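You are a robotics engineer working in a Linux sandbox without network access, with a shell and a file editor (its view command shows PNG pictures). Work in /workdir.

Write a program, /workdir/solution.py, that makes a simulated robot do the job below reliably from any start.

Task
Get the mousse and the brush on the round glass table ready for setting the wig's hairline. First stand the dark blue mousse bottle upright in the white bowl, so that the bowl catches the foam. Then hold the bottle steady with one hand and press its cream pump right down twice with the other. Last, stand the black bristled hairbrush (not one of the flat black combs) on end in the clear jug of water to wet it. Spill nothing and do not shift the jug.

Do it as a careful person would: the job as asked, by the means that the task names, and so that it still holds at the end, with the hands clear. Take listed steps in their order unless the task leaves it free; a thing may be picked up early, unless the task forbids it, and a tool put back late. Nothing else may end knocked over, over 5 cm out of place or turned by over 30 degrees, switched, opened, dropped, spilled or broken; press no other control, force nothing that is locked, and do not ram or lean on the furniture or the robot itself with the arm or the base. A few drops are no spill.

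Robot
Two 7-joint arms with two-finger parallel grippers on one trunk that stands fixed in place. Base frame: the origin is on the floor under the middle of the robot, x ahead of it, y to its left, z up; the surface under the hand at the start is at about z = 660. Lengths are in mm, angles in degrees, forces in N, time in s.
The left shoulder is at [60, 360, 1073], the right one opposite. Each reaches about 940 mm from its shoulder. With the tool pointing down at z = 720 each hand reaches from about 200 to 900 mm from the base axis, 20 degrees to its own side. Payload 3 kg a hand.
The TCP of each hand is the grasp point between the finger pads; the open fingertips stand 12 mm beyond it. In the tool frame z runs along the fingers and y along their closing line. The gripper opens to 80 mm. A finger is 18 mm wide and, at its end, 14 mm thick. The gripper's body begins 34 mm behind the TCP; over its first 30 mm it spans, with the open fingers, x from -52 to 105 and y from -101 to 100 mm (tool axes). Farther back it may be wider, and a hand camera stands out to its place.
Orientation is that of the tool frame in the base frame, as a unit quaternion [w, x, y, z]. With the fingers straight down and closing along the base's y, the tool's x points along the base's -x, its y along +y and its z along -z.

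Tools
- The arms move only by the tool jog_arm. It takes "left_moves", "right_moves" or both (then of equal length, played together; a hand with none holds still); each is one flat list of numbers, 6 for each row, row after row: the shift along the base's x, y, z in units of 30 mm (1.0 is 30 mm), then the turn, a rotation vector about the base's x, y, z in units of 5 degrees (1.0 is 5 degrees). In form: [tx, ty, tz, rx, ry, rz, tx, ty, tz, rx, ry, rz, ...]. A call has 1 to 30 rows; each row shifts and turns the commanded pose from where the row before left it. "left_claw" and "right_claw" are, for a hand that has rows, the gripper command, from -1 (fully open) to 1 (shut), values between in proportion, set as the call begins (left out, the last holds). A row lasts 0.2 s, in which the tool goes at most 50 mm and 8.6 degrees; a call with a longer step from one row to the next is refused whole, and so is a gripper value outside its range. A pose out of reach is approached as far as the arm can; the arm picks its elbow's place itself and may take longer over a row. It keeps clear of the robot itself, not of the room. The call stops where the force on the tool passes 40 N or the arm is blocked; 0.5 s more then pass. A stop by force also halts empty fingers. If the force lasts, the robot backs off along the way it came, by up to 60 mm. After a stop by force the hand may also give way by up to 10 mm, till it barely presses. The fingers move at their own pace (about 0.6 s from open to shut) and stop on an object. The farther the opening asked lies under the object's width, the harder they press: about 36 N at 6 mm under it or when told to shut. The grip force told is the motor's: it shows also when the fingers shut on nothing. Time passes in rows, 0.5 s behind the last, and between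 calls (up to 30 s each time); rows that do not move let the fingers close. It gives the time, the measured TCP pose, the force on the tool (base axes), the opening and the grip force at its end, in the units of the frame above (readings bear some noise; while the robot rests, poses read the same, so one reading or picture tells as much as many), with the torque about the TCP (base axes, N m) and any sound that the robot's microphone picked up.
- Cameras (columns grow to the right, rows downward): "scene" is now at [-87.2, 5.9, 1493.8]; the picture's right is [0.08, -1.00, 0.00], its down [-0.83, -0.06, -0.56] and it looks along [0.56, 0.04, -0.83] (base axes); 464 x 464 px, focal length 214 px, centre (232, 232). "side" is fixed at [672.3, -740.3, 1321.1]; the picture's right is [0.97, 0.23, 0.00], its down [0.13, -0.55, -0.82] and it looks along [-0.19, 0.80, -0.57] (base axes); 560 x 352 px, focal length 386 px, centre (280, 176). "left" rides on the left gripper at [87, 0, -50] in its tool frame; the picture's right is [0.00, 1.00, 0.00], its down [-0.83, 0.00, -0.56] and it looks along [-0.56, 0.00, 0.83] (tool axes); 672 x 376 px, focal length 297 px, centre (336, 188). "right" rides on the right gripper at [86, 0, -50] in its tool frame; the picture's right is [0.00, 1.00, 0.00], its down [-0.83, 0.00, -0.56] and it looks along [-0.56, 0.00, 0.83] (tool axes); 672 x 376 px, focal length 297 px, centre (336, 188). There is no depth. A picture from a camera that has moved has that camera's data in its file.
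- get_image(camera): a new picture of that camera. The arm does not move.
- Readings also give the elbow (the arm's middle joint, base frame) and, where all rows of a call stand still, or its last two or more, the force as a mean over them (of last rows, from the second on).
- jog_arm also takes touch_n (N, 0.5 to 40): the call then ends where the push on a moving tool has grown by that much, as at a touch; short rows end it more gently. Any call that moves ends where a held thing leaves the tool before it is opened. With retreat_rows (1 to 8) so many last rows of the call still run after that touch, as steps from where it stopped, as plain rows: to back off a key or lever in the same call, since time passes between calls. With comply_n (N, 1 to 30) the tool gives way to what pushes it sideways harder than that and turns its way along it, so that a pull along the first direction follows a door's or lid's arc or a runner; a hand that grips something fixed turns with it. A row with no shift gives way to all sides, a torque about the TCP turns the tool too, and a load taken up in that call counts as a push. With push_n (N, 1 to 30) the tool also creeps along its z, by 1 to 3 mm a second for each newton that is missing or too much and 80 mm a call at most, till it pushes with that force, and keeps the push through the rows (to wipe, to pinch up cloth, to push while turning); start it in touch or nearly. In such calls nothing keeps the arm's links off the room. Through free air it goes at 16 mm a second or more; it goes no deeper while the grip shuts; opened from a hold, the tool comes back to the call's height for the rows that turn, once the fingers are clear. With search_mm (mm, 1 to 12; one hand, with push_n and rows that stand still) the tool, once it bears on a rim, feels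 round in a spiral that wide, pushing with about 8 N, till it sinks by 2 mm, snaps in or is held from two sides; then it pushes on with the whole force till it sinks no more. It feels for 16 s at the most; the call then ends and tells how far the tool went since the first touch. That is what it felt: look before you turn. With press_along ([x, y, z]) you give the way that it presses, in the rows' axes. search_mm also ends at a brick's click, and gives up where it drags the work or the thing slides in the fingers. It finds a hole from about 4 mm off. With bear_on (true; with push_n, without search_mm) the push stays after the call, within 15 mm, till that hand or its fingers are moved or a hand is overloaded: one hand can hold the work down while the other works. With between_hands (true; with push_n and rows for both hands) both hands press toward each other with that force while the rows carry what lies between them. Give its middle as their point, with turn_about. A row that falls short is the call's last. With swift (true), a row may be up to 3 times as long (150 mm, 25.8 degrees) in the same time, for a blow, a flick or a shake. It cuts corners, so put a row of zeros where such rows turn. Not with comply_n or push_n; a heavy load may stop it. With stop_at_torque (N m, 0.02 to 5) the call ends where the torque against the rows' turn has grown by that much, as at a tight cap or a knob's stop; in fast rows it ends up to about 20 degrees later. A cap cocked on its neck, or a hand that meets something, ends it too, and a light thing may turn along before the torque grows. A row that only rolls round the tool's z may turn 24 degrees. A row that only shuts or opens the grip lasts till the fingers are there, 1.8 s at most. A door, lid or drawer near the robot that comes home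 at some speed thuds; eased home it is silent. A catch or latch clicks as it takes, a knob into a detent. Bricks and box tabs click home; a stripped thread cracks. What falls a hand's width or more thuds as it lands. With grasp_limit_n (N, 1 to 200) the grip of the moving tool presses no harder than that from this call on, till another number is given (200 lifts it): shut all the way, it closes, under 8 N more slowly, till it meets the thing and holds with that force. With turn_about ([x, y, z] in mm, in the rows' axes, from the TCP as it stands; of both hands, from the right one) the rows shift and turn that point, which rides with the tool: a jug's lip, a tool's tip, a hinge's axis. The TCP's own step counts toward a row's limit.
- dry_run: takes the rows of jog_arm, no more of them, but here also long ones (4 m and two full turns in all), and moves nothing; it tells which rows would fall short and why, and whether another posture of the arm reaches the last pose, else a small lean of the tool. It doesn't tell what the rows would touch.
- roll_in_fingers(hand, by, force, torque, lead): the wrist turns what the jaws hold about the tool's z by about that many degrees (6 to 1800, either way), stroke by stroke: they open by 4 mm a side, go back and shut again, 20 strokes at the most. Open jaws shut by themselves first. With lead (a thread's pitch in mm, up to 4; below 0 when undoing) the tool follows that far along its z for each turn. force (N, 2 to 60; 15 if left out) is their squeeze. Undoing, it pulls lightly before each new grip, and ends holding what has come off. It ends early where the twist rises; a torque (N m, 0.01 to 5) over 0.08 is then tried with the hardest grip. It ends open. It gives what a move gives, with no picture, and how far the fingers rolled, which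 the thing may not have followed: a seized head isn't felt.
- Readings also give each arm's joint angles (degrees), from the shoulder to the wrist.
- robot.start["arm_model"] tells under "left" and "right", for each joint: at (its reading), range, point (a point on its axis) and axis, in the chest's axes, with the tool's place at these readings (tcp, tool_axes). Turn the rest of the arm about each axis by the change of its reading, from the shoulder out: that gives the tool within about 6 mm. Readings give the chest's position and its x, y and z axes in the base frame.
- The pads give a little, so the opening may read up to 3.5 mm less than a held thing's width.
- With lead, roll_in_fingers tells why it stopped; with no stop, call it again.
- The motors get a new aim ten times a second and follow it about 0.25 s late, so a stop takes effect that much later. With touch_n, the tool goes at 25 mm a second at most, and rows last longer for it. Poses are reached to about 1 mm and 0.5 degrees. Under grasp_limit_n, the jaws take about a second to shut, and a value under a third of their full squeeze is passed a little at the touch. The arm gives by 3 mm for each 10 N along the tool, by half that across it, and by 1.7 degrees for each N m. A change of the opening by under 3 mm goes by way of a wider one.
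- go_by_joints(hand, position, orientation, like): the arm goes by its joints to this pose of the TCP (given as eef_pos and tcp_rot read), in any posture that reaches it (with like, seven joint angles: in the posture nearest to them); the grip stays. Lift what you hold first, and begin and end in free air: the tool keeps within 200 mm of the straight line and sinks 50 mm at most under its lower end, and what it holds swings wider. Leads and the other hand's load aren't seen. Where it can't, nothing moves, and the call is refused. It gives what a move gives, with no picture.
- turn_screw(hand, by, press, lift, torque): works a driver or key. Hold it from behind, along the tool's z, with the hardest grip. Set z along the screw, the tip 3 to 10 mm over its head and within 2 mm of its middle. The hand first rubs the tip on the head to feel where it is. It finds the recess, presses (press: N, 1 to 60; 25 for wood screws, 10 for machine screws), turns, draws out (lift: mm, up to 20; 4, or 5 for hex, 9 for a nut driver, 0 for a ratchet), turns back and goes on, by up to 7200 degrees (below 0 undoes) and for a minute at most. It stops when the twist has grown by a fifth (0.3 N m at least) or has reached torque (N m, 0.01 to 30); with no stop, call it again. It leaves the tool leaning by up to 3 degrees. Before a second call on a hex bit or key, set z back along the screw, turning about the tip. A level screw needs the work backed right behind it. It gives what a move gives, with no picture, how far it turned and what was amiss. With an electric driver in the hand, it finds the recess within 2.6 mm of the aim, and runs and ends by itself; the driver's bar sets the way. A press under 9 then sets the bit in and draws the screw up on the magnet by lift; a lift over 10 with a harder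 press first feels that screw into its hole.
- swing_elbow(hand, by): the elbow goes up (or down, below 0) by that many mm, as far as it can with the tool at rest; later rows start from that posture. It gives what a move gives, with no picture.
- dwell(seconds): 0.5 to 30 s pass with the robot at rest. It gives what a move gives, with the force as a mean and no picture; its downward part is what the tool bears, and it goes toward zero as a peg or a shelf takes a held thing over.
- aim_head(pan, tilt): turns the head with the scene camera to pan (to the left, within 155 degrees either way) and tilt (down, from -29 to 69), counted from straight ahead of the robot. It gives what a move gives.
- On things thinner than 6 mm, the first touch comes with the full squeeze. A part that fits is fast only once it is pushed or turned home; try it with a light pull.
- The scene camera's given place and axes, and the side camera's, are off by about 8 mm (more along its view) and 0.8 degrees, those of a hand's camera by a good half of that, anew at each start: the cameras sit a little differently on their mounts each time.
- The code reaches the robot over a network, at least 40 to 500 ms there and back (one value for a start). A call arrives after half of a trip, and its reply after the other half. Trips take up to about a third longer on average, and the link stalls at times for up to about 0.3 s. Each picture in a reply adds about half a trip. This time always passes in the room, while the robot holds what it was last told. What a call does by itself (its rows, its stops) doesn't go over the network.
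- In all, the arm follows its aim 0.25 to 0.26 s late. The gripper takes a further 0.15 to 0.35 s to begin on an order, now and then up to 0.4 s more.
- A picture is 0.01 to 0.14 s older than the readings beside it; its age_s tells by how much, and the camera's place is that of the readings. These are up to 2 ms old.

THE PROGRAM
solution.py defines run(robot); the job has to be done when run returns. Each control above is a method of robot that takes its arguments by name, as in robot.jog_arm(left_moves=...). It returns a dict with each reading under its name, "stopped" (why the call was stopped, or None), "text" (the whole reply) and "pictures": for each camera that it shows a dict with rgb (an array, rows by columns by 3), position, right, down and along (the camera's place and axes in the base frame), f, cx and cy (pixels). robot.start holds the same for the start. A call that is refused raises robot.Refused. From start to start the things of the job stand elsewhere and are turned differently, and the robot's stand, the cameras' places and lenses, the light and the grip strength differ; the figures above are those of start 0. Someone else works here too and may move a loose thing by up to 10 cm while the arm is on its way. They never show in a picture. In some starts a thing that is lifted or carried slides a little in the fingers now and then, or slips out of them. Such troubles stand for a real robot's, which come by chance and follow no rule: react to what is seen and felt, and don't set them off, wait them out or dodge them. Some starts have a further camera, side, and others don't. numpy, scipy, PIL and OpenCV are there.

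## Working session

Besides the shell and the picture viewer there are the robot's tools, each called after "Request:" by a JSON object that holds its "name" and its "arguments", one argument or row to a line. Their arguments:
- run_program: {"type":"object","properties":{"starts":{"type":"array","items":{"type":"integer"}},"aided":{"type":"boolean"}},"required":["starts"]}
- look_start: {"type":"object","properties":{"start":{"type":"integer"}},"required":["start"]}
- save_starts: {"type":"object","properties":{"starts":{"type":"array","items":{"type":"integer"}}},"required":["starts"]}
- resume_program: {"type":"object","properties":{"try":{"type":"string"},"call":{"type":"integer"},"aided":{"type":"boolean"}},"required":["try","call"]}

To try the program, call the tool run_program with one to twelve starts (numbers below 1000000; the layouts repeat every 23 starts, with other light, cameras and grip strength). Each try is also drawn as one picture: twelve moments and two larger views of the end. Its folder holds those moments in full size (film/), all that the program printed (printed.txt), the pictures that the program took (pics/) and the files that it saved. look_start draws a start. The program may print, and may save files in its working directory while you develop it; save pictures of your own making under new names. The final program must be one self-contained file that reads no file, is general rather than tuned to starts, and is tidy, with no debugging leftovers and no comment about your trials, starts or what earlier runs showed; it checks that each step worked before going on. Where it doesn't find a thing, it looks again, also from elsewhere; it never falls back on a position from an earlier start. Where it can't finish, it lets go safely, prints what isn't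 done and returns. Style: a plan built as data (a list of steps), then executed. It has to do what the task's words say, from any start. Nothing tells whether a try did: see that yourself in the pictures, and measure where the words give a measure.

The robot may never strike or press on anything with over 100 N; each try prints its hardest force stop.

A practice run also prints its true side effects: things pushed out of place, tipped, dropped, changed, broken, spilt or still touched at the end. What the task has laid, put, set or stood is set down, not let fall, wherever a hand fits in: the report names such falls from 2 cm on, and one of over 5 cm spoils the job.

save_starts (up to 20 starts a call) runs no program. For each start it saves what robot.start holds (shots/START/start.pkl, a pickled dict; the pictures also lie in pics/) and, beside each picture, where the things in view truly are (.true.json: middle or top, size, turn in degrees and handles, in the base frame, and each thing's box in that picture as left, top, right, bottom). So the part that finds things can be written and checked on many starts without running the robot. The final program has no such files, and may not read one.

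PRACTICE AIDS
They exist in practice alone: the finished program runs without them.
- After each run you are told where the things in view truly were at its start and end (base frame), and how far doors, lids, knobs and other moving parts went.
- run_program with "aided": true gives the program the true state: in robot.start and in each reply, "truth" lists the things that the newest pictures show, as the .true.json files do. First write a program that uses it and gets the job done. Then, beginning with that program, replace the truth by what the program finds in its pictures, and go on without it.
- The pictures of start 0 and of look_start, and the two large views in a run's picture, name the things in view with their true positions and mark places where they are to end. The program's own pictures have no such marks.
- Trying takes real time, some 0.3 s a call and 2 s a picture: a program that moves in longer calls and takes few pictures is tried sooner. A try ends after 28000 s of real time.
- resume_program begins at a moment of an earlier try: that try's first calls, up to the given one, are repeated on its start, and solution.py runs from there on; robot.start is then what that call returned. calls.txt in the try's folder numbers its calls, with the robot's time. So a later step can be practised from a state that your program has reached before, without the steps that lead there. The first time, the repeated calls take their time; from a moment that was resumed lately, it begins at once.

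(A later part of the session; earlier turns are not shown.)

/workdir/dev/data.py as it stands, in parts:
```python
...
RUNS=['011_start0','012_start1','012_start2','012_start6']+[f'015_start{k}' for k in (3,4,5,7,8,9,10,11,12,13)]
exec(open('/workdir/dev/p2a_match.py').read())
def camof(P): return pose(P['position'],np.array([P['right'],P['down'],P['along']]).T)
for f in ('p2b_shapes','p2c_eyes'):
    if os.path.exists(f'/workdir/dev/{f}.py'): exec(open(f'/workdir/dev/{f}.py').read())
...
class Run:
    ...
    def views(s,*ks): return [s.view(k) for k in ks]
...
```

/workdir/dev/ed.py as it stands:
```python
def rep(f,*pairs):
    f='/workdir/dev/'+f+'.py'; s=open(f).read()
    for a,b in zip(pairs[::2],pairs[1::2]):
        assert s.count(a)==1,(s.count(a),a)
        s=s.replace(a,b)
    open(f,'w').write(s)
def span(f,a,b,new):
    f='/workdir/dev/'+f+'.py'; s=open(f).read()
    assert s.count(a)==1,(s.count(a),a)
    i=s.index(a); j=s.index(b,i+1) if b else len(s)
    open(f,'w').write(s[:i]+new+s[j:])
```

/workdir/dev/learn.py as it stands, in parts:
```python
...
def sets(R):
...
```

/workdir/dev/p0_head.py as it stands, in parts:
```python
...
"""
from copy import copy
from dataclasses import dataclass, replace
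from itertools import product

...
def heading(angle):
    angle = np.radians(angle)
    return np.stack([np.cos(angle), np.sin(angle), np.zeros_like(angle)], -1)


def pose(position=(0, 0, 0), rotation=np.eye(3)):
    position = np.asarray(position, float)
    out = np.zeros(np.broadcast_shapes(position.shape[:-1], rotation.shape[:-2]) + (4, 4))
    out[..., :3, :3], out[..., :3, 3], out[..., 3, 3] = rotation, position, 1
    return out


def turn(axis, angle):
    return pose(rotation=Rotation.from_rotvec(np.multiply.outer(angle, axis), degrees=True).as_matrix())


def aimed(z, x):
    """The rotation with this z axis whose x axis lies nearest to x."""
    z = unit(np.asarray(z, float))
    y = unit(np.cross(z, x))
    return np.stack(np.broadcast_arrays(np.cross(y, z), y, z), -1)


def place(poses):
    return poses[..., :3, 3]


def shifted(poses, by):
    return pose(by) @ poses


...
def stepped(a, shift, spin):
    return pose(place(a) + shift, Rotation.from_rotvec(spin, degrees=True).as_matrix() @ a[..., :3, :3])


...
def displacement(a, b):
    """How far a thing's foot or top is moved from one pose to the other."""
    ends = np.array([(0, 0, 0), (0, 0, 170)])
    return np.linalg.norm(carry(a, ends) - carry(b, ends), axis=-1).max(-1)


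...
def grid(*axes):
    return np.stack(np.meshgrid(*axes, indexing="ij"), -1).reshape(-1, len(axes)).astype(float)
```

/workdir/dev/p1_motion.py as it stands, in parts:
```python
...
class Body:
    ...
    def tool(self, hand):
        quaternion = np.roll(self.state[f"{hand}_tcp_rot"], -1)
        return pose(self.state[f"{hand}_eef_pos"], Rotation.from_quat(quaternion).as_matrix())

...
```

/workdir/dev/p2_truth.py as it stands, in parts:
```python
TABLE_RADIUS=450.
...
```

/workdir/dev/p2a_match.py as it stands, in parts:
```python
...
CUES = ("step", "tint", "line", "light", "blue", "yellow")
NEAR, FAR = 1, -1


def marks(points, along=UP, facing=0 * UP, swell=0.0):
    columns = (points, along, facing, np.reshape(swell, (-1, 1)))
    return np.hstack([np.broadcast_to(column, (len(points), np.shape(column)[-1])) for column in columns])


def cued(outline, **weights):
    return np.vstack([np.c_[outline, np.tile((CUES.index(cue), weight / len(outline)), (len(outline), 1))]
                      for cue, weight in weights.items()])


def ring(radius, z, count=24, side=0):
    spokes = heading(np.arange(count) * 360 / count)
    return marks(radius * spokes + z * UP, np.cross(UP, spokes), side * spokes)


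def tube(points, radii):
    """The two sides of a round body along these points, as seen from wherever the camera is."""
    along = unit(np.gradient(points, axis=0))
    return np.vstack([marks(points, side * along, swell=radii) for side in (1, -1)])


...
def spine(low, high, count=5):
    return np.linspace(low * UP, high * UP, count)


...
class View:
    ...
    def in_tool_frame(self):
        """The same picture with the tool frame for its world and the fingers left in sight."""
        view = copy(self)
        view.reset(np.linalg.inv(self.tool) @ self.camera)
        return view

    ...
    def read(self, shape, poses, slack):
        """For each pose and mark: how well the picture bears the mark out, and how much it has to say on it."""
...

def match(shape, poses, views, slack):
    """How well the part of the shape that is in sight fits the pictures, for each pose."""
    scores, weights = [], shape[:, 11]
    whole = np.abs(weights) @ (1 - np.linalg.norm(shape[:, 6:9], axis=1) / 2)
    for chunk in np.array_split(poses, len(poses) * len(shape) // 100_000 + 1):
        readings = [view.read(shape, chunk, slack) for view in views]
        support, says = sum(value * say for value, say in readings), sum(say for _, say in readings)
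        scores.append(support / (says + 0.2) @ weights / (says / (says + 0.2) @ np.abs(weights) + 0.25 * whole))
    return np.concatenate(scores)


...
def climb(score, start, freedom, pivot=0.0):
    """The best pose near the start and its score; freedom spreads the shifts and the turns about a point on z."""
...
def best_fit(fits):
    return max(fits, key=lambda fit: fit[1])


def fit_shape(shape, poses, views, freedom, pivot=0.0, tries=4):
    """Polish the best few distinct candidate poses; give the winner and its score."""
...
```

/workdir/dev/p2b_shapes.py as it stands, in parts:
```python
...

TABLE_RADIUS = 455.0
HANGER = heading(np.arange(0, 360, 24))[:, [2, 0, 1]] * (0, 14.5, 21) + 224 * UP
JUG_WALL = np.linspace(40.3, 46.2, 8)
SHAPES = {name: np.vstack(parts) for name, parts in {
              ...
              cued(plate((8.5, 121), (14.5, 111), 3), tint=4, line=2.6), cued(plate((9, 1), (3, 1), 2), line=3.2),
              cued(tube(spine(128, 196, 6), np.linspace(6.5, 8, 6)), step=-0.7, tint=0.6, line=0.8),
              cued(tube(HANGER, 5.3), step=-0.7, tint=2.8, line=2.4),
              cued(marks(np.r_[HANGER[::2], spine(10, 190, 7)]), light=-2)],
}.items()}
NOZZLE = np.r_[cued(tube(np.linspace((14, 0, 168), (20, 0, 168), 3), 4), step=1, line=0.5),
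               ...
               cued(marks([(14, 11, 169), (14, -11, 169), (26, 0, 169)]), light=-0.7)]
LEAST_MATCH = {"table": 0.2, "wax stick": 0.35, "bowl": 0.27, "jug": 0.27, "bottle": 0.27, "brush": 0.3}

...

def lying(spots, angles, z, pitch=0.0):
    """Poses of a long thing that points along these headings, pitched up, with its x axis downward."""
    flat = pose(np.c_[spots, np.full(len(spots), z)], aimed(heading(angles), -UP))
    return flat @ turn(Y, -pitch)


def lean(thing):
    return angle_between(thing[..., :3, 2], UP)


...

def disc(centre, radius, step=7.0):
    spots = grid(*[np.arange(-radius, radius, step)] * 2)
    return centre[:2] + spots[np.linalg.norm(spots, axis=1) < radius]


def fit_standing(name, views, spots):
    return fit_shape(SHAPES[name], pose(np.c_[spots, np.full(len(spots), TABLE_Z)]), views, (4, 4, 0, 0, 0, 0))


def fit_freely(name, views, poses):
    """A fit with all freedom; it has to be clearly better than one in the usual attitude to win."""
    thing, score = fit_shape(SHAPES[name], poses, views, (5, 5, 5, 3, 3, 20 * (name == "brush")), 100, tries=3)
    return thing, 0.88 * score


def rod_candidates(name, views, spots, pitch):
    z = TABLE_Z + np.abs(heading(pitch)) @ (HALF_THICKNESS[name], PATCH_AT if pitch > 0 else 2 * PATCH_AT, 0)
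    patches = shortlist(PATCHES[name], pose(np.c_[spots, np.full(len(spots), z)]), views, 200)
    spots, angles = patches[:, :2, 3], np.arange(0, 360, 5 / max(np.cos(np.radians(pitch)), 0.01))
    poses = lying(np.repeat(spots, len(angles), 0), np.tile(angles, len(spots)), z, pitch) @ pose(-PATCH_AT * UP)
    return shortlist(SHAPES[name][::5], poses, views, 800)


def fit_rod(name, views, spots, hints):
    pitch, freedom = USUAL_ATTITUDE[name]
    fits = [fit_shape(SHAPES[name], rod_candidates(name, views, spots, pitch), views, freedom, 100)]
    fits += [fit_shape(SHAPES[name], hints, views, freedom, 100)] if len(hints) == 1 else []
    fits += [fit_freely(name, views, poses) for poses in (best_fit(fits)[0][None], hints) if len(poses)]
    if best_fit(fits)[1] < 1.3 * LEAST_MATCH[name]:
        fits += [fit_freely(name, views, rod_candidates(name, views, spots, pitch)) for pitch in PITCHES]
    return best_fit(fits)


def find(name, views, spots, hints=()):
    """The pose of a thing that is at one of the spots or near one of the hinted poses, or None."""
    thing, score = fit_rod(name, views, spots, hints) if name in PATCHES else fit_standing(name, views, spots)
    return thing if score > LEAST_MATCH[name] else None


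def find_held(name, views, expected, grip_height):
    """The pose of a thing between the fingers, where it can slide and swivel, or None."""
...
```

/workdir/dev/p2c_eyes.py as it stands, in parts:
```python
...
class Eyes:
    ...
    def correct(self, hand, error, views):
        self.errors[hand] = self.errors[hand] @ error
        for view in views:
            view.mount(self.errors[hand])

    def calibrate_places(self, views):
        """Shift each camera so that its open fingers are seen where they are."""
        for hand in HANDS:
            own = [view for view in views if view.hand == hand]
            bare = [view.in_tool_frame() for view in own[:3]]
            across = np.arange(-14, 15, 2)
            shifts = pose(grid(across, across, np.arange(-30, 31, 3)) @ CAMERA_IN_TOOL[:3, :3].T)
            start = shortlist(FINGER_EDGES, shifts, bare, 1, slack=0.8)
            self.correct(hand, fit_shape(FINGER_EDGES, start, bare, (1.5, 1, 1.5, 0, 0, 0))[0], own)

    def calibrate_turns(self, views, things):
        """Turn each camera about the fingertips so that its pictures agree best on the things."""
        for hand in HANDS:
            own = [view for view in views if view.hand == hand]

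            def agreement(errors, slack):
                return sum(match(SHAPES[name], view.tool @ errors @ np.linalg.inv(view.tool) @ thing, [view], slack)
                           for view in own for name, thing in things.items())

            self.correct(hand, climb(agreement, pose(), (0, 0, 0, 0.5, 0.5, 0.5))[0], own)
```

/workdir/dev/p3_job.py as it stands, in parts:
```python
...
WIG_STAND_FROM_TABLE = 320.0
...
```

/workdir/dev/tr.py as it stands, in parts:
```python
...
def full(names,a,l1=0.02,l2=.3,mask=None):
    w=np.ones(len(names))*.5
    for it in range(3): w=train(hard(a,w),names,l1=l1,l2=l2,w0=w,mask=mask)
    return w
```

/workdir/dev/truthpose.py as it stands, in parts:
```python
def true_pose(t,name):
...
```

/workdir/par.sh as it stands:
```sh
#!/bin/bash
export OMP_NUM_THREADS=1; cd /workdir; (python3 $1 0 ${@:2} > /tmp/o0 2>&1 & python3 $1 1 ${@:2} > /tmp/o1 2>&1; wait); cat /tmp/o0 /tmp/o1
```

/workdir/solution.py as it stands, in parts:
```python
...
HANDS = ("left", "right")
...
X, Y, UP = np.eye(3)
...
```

View /workdir/v/m.png

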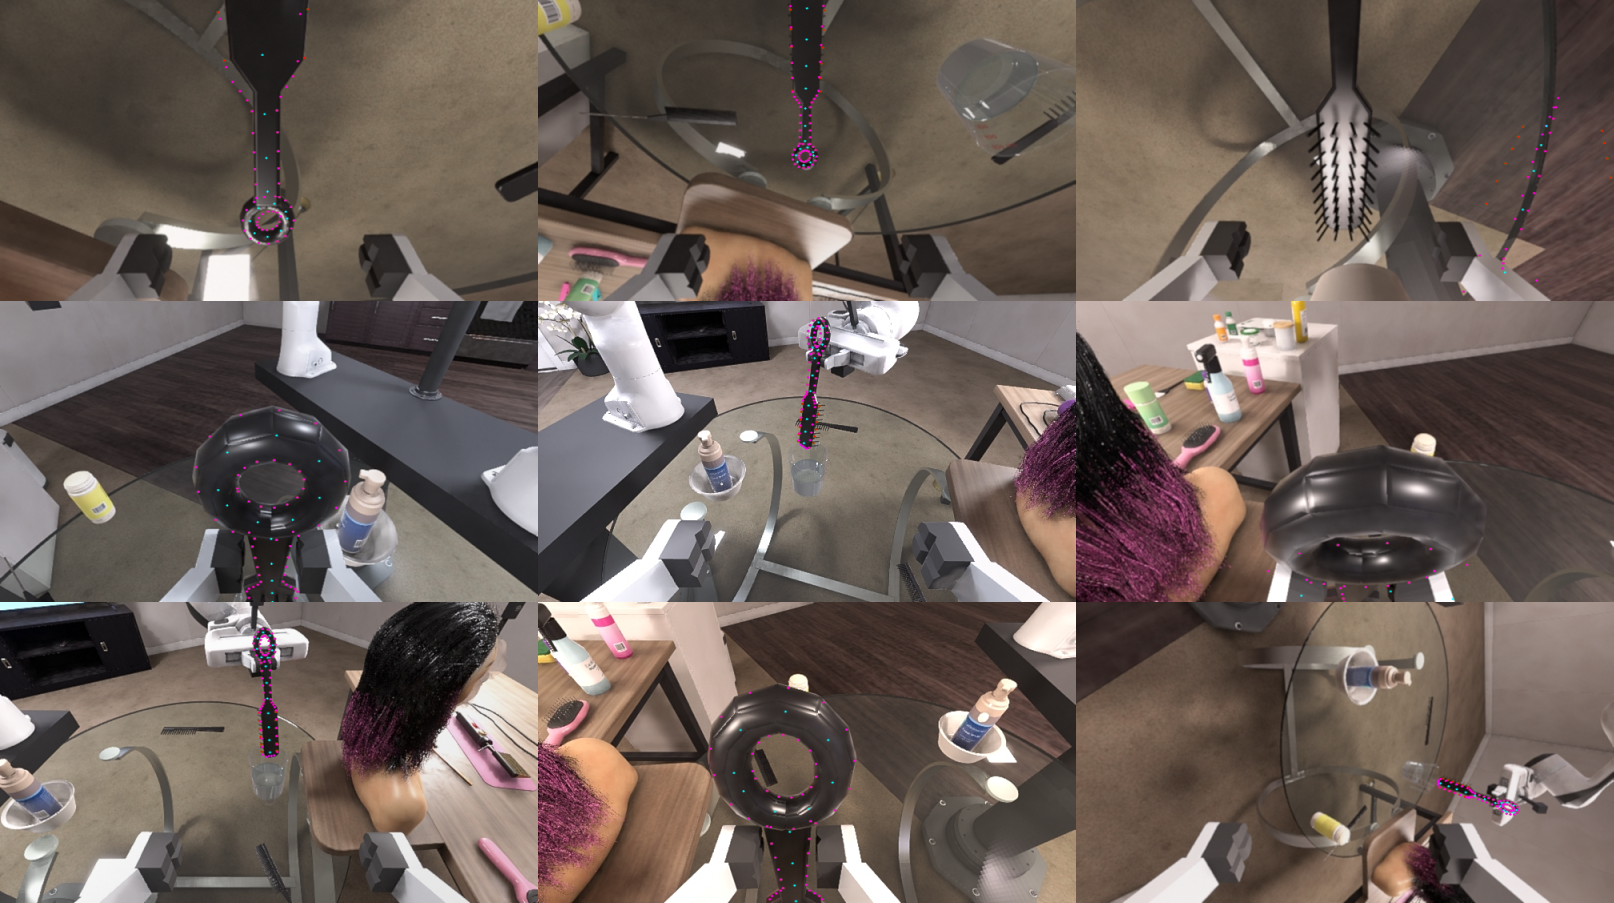

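```bash
cd /workdir && cat > /tmp/e4.py <<'E'
exec(open('/workdir/dev/learn.py').read())
def rod_grasp(short, height, pitch): return pose((-short, 0, height)) @ turn(Y, pitch) @ pose(rotation=aimed(X, UP))
def held(name,views,E,h,lam,each):
    sh=SHAPES[name]
    def score(p,slack):
        s=np.mean([match(sh,p,[v],slack) for v in views],0) if each else match(sh,p,views,slack)
        return s-lam*np.tanh(displacement(p,E)/20)
    start = E @ stepped(pose(h * UP), *np.hsplit(SLIDES, 2)) @ pose(-h * UP)
    return best_fit([climb(score,s,(2,.7,3,.5,2,0),h) for s in (E,start[score(start,3.0).argmax()])])
for r in RUNS[5:][int(sys.argv[1])::2]:
    R=Run(r); o=r[9:]; t0=time.time()
    for k,t,ks in sets(R):
        m={'stand_bottle-set_into':'bottle','stand_brush-set_into':'brush'}.get(t)
        if not m: continue
        vs=R.views(*ks); own=min(vs,key=lambda v:v.P['state'][v.hand+'_opening'])
        h=103 if m=='bottle' else 185
        E=own.tool@np.linalg.inv(rod_grasp(2,103,12) if m=='bottle' else rod_grasp(9,185,6)); T=true_pose(vs[-1].truth,m)
        o+=f' {m[:2]}{displacement(E,T):.0f}>'
        E2=E@stepped(pose(h*UP),np.array([1,0,7]),np.array([0,-7,0]))@pose(-h*UP)
        for e,lam,each in ((E,.06,0),(E,.06,1),(E2,.06,1)):
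            B,b=held(m,vs,e,h,lam,each); o+=f'{displacement(B,T):.0f},'
        o+=f'/{b*100:.0f}'
    print(o,round(time.time()-t0),flush=True)
E
time ./par.sh /tmp/e4.py
```

```text
4 bo1>3,2,2,/31 bo1>3,2,2,/29 bo2>2,1,1,/33 bo2>1,2,4,/28 br1>1,0,12,/29 br2>1,1,12,/30 br1>1,1,12,/30 br2>2,2,1,/22 6
7 bo1>2,2,2,/38 bo1>3,3,3,/38 bo1>4,3,3,/38 bo1>5,4,5,/37 br1>8,8,8,/31 br1>8,8,8,/31 br1>8,7,8,/29 br1>6,6,24,/26 6
9 bo1>2,2,1,/37 bo2>1,1,2,/38 bo2>1,1,1,/39 bo2>2,1,1,/37 br1>3,3,3,/43 br1>2,2,2,/42 br1>3,3,3,/42 br1>2,1,4,/34 6
11 bo2>3,3,4,/36 bo2>3,3,3,/36 bo1>2,2,4,/35 bo2>2,4,9,/31 br5>2,1,2,/40 br5>3,3,3,/39 br5>3,2,2,/37 br4>5,2,22,/27 6
13 bo6>3,3,4,/41 bo6>3,2,4,/42 bo6>3,2,2,/37 bo7>2,2,3,/36 br7>7,7,7,/31 br7>8,7,8,/32 br7>8,8,9,/30 br5>3,2,4,/28 6
5 bo1>3,3,3,/36 bo0>4,4,4,/37 bo0>4,3,4,/37 bo1>4,3,3,/33 br1>3,3,8,/40 br2>6,3,7,/40 br1>1,1,6,/38 br1>1,11,11,/30 6
8 bo1>3,2,2,/30 bo1>3,2,3,/30 bo1>2,2,3,/29 bo1>2,3,5,/27 2
10 bo1>3,3,4,/31 bo1>2,2,2,/33 bo1>2,3,3,/32 bo1>3,2,2,/27 br3>4,3,3,/33 br2>4,3,3,/33 br2>4,4,3,/29 br7>3,3,19,/28 6
12 bo2>4,4,4,/26 bo2>4,4,4,/27 bo2>5,5,6,/26 bo2>4,4,5,/27 br1>6,6,6,/31 br1>7,7,8,/32 br1>6,6,6,/35 br1>6,5,21,/27 6
real	0m31.842s
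user	0m51.584s
sys	0m1.164s
```

```bash
cd /workdir/dev && python3 - <<'E'
from ed import *
span('p2a_match','def match(',None,'''def match(shape, views, poses, slack):
    """For each pose, how well the part of the shape that is in sight fits the pictures."""
    scores, weights = [], shape[:, 11]
    whole = np.abs(weights) @ (1 - np.linalg.norm(shape[:, 6:9], axis=1) / 2)
    for chunk in np.array_split(poses, len(poses) * len(shape) // 100_000 + 1):
        readings = [view.read(shape, chunk, slack) for view in views]
        support, says = sum(value * say for value, say in readings), sum(say for _, say in readings)
        scores.append(support / (says + 0.2) @ weights / (says / (says + 0.2) @ np.abs(weights) + 0.25 * whole))
    return np.concatenate(scores)


def scorer(shape, views):
    return partial(match, shape, views)


def favouring(expected, score):
    """A score that moves away from the expected pose only on clear evidence."""
    return lambda poses, slack: score(poses, slack) - 0.06 * np.tanh(displacement(poses, expected) / 20)


def shortlist(score, poses, count=None, slack=3.0):
    return poses[np.argsort(-score(poses, slack))[:count]]


def nudged(start, steps, pivot):
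    """The start shifted and turned in its own frame, about the point that lies at pivot on its z axis."""
    return start @ stepped(pose(pivot * UP), steps[:, :3], steps[:, 3:]) @ pose(-pivot * UP)


def climb(score, start, freedom, pivot=0.0):
    """The best pose near the start and its score; freedom gives the spread of the three shifts and turns."""
    noise, best = np.random.default_rng(0), start
    for slack, spreads in ((2.0, (1, 0.7, 0.5, 0.35)), (0.8, (0.35, 0.25, 0.17, 0.12, 0.07))):
        for spread in spreads:
            steps = spread * np.array(freedom) * noise.normal(size=(20 * np.count_nonzero(freedom), 6))
            steps[0] = 0
            poses = nudged(best, steps, pivot)
            scores = score(poses, slack)
            best = poses[scores.argmax()]
    return Fit(best, scores.max())


def best_of(fits):
    return max(fits, key=lambda found: found.score)


def fit(score, poses, freedom, pivot=0.0, tries=4):
    """Polish the best few distinct candidate poses and give the winner."""
    poses, fits = shortlist(score, poses), []
    while len(poses) and len(fits) < tries:
        fits.append(climb(score, poses[0], freedom, pivot))
        poses = poses[displacement(poses, poses[0]) > 20]
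    return best_of(fits)
''')
rep('p2a_match','NEAR, FAR = 1, -1\n','NEAR, FAR = 1, -1\nFit = namedtuple("Fit", "pose score")\n')
rep('p0_head','from copy import copy\n','from collections import namedtuple\nfrom copy import copy\n','from itertools','from functools import partial\nfrom itertools')
rep('p2b_shapes','JUG_WALL = ','HANGER_MARKS = np.r_[cued(tube(HANGER, 5.3), step=-0.7, tint=2.8, line=2.4), cued(marks(HANGER[::2]), light=-1.2)]\nJUG_WALL = ',
'''              cued(tube(HANGER, 5.3), step=-0.7, tint=2.8, line=2.4),
              cued(marks(np.r_[HANGER[::2], spine(10, 190, 7)]), light=-2)],
''','''              cued(marks(spine(10, 190, 7)), light=-0.8), HANGER_MARKS],
    "wet brush": [cued(tube(spine(40, 100, 4) - 6 * X, 17), step=-2), cued(HANDLE, step=-2, tint=1, line=1.5),
                  cued(marks(spine(50, 190, 7)), light=-3), HANGER_MARKS],
''','''cued(tube(spine(128, 196, 6), np.linspace(6.5, 8, 6)), step=-0.7, tint=0.6, line=0.8),
              ''','cued(HANDLE, step=-0.7, tint=0.6, line=0.8), ','HANGER = heading','HANDLE = tube(spine(128, 196, 6), np.linspace(6.5, 8, 6))\nHANGER = heading',
'TABLE_RADIUS = 455.0\n','TABLE_RADIUS = 455.0\nWIG_STAND_FROM_TABLE = 320.0\n')
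span('p2b_shapes','LEAST_MATCH =','def lying','''LEAST_MATCH = {"table": 0.2, "wax stick": 0.35, "bowl": 0.28, "jug": 0.31, "bottle": 0.3, "brush": 0.35,
               "wet brush": 0.34}

# The bottle and the brush can stand, lie or lean. Each is sought by a patch of colour that lies
# PATCH_AT from its foot, first at its usual pitch and then at the others.
PATCH_AT = 50.0
PATCHES = {"bottle": cued(ring(10, 0, 6), blue=1),
           "brush": np.r_[cued(ring(9, 0, 6), light=-1), cued(ring(36, 0, 8), light=1), cued(ring(19, 0, 12), tint=2)]}
HALF_THICKNESS = {"bottle": 24.5, "brush": 5.5}
USUAL_ATTITUDE = {"bottle": (90, (4, 4, 2, 0, 0, 0)), "brush": (0, (0, 4, 5, 2, 0, 0))}  # pitch, freedom
PITCHES = (-25, -12, 0, 12, 25, 40, 52, 60, 75)
SLIDES = grid((-4, 0, 4), (0,), np.arange(-24, 17, 4), (0,), np.arange(-20, 21, 4), (0,))


''')
span('p2b_shapes','def disc(',None,'''def disc(centre, radius, step=7.0):
    spots = grid(*[np.arange(-radius, radius, step)] * 2, (0,))
    return centre + spots[np.linalg.norm(spots, axis=1) < radius]


def table_spots(table):
    spots = disc(place(table), TABLE_RADIUS + 10)
    return spots[spots[:, 0] < table[0, 3] + WIG_STAND_FROM_TABLE]


def rod_candidates(name, views, spots, pitch):
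    height = np.abs(heading(pitch)) @ (HALF_THICKNESS[name], PATCH_AT if pitch > 0 else 2 * PATCH_AT, 0)
    spots = place(shortlist(scorer(PATCHES[name], views), pose(spots + height * UP), 200))
    angles = np.arange(0, 360, 5 / max(np.cos(np.radians(pitch)), 0.01))
    poses = lying(np.repeat(spots, len(angles), 0), np.tile(angles, len(spots)), pitch) @ pose(-PATCH_AT * UP)
    return shortlist(scorer(SHAPES[name][::5], views), poses, 800)


def fit_rod(name, views, spots):
    score, (usual_pitch, freedom) = scorer(SHAPES[name], views), USUAL_ATTITUDE[name]

    def fit_freely(poses):
        found = fit(score, poses, (5, 5, 5, 3, 3, 15 * (name == "brush")), 100, tries=3)
        return Fit(found.pose, 0.88 * found.score)

    fits = [fit(score, rod_candidates(name, views, spots, usual_pitch), freedom, 100)]
    fits.append(fit_freely(fits[0].pose[None]))
    if best_of(fits).score < LEAST_MATCH[name] + 0.06:
        fits += [fit_freely(rod_candidates(name, views, spots, pitch)) for pitch in PITCHES]
    return best_of(fits)


def believed(name, found, leniency=1.0):
    return found.pose if found.score > leniency * LEAST_MATCH[name] else None


def find(name, views, spots):
    """The pose of a thing that is on one of these spots of the table, or None."""
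    if name in PATCHES:
        return believed(name, fit_rod(name, views, spots))
    return believed(name, fit(scorer(SHAPES[name], views), pose(spots), (4, 4, 0, 0, 0, 0)))


def find_in_jug(views, jug):
    ways = grid(np.arange(0, 360, 6), (8, 20, 26, 31, 35), (0, 45, 90, 135)).T
    poses = shifted(jug, 61 * UP) @ turn(UP, ways[0]) @ turn(Y, ways[1]) @ turn(UP, ways[2]) @ pose(-42 * UP)
    return believed("wet brush", fit(scorer(SHAPES["wet brush"], views), poses, (4, 4, 6, 2, 2, 20), 100))


def find_again(name, views, before):
    """The pose of a thing that may have been pushed over the table since it was seen, or None."""
    middle = pose(place(before @ pose(100 * UP)))
    seat, score = np.linalg.inv(middle) @ before, favouring(before, scorer(SHAPES[name], views))
    freedom = (3, 3, 0, 0, 0, 2 * (lean(before) > 20))
    found = best_of(fit(lambda frames, slack: score(frames @ seat, slack), frames, freedom, tries=2)
                    for frames in (middle[None], pose(disc(place(middle), 115, 5))))
    return believed(name, Fit(found.pose @ seat, found.score), 0.7)


def find_held(name, views, expected, grip_height):
    """The pose of a thing between the fingers, where it can slide and swivel, or None."""
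    score = favouring(expected, lambda *trial: np.mean([match(SHAPES[name], [view], *trial) for view in views], 0))
    return believed(name, best_of(fit(score, poses, (2, 0.7, 3, 0.5, 2, 0), grip_height, tries=1)
                                  for poses in (expected[None], nudged(expected, SLIDES, grip_height))), 0.5)


def nozzle_direction(views, bottle):
    return shortlist(scorer(NOZZLE, views), bottle @ turn(UP, np.arange(0, 360, 10)), slack=0.8)[0, :3, 0]


def dark_spots(views, spots):
    """The spots of the table on which something flat and black lies."""
    return spots[match(cued(ring(1, 3, 2), light=-1), views, pose(spots), 0.8) > 0.4]
''')
rep('p2b_shapes','def lying(spots, angles, z, pitch=0.0)','def lying(spots, angles, pitch=0.0)','''    flat = pose(np.c_[spots, np.full(len(spots), z)], aimed(heading(angles), -UP))
    return flat @ turn(Y, -pitch)''','    return pose(spots, aimed(heading(angles), -UP)) @ turn(Y, -pitch)')
rep('p2c_eyes','''            bare = [view.in_tool_frame() for view in own[:3]]
''','''            score = scorer(FINGER_EDGES, [view.in_tool_frame() for view in own[:3]])
''','''            start = shortlist(FINGER_EDGES, shifts, bare, 1, slack=0.8)
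            self.correct(hand, fit_shape(FINGER_EDGES, start, bare, (1.5, 1, 1.5, 0, 0, 0))[0], own)''',
'''            start = shortlist(score, shifts, slack=0.8)[0]
            self.correct(hand, climb(score, start, (1.5, 1, 1.5, 0, 0, 0)).pose, own)''')
span('p2c_eyes','    def calibrate_turns',None,'''    def calibrate_turns(self, views, things):
        """Turn each camera about the fingertips so that all pictures agree best on these standing things."""
        def agreement(own, errors, slack):
            return sum(match(SHAPES[name], [view], view.tool @ errors @ np.linalg.inv(view.tool) @ thing, slack)
                       for view in own for name, thing in things.items())

        for _ in range(3):
            for hand in HANDS:
                own = [view for view in views if view.hand == hand]
                self.correct(hand, climb(partial(agreement, own), pose(), (0, 0, 0, 0.5, 0.5, 0.5)).pose, own)
            things = {name: climb(scorer(SHAPES[name], views), thing, (3, 3, 0, 0, 0, 0)).pose
                      for name, thing in things.items()}
''')
E
cd ..; cat > /tmp/e5.py <<'E'
exec(open('/workdir/dev/learn.py').read())
ims=[]
for r in RUNS[int(sys.argv[1])::2]:
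    t=time.time(); R=Run(r,False); vs=R.views(*range(6)); tab=find('table',vs,disc(np.array([560,0,660]),420,10)); sp=table_spots(tab)
    th={n:find(n,vs,sp) for n in ('wax stick','bowl','jug','bottle')}; th['table']=tab
    R.eyes.calibrate_turns(vs,th)
    th={n:find(n,vs,sp) for n in ('wax stick','bowl','jug','bottle','brush')}
    print(r,[round(displacement(T,true_pose(vs[-1].truth,n))) for n,T in th.items()],round(time.time()-t))
    im=np.zeros((250,250,3),np.uint8)
    for p in sp[::3]: im[int(125-(p[0]-tab[0,3])/4),int(125-(p[1]-tab[1,3])/4)]=70
    for p in dark_spots(vs,sp): cv2.circle(im,(int(125-(p[1]-tab[1,3])/4),int(125-(p[0]-tab[0,3])/4)),1,(255,255,255),-1)
    ims.append(im)
cv2.imwrite(f'/tmp/d{sys.argv[1]}.png',np.hstack(ims))
E
time ./par.sh /tmp/e5.py; python3 -c "
import cv2,numpy as np;cv2.imwrite('/workdir/v/m.png',np.vstack([cv2.imread(f'/tmp/d{k}.png') for k in (0,1)]))"
```

```text
011_start0 [3, 1, 2, 2, 3] 23
012_start2 [2, 1, 2, 1, 2] 22
015_start3 [2, 0, 3, 1, 4] 22
015_start5 [4, 3, 6, 3, 4] 20
015_start8 [1, 1, 1, 2, 1] 19
015_start10 [2, 2, 1, 4, 5] 39
015_start12 [2, 1, 2, 3, 1] 17
012_start1 [3, 3, 1, 3, 2] 22
012_start6 [1, 1, 1, 1, 3] 22
015_start4 [4, 3, 4, 3, 5] 22
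015_start7 [1, 1, 1, 1, 1] 20
015_start9 [2, 1, 3, 2, 3] 20
015_start11 [1, 1, 1, 2, 2] 20
015_start13 [2, 2, 2, 3, 3] 19
real	2m42.586s
user	5m1.030s
sys	0m3.207s
```

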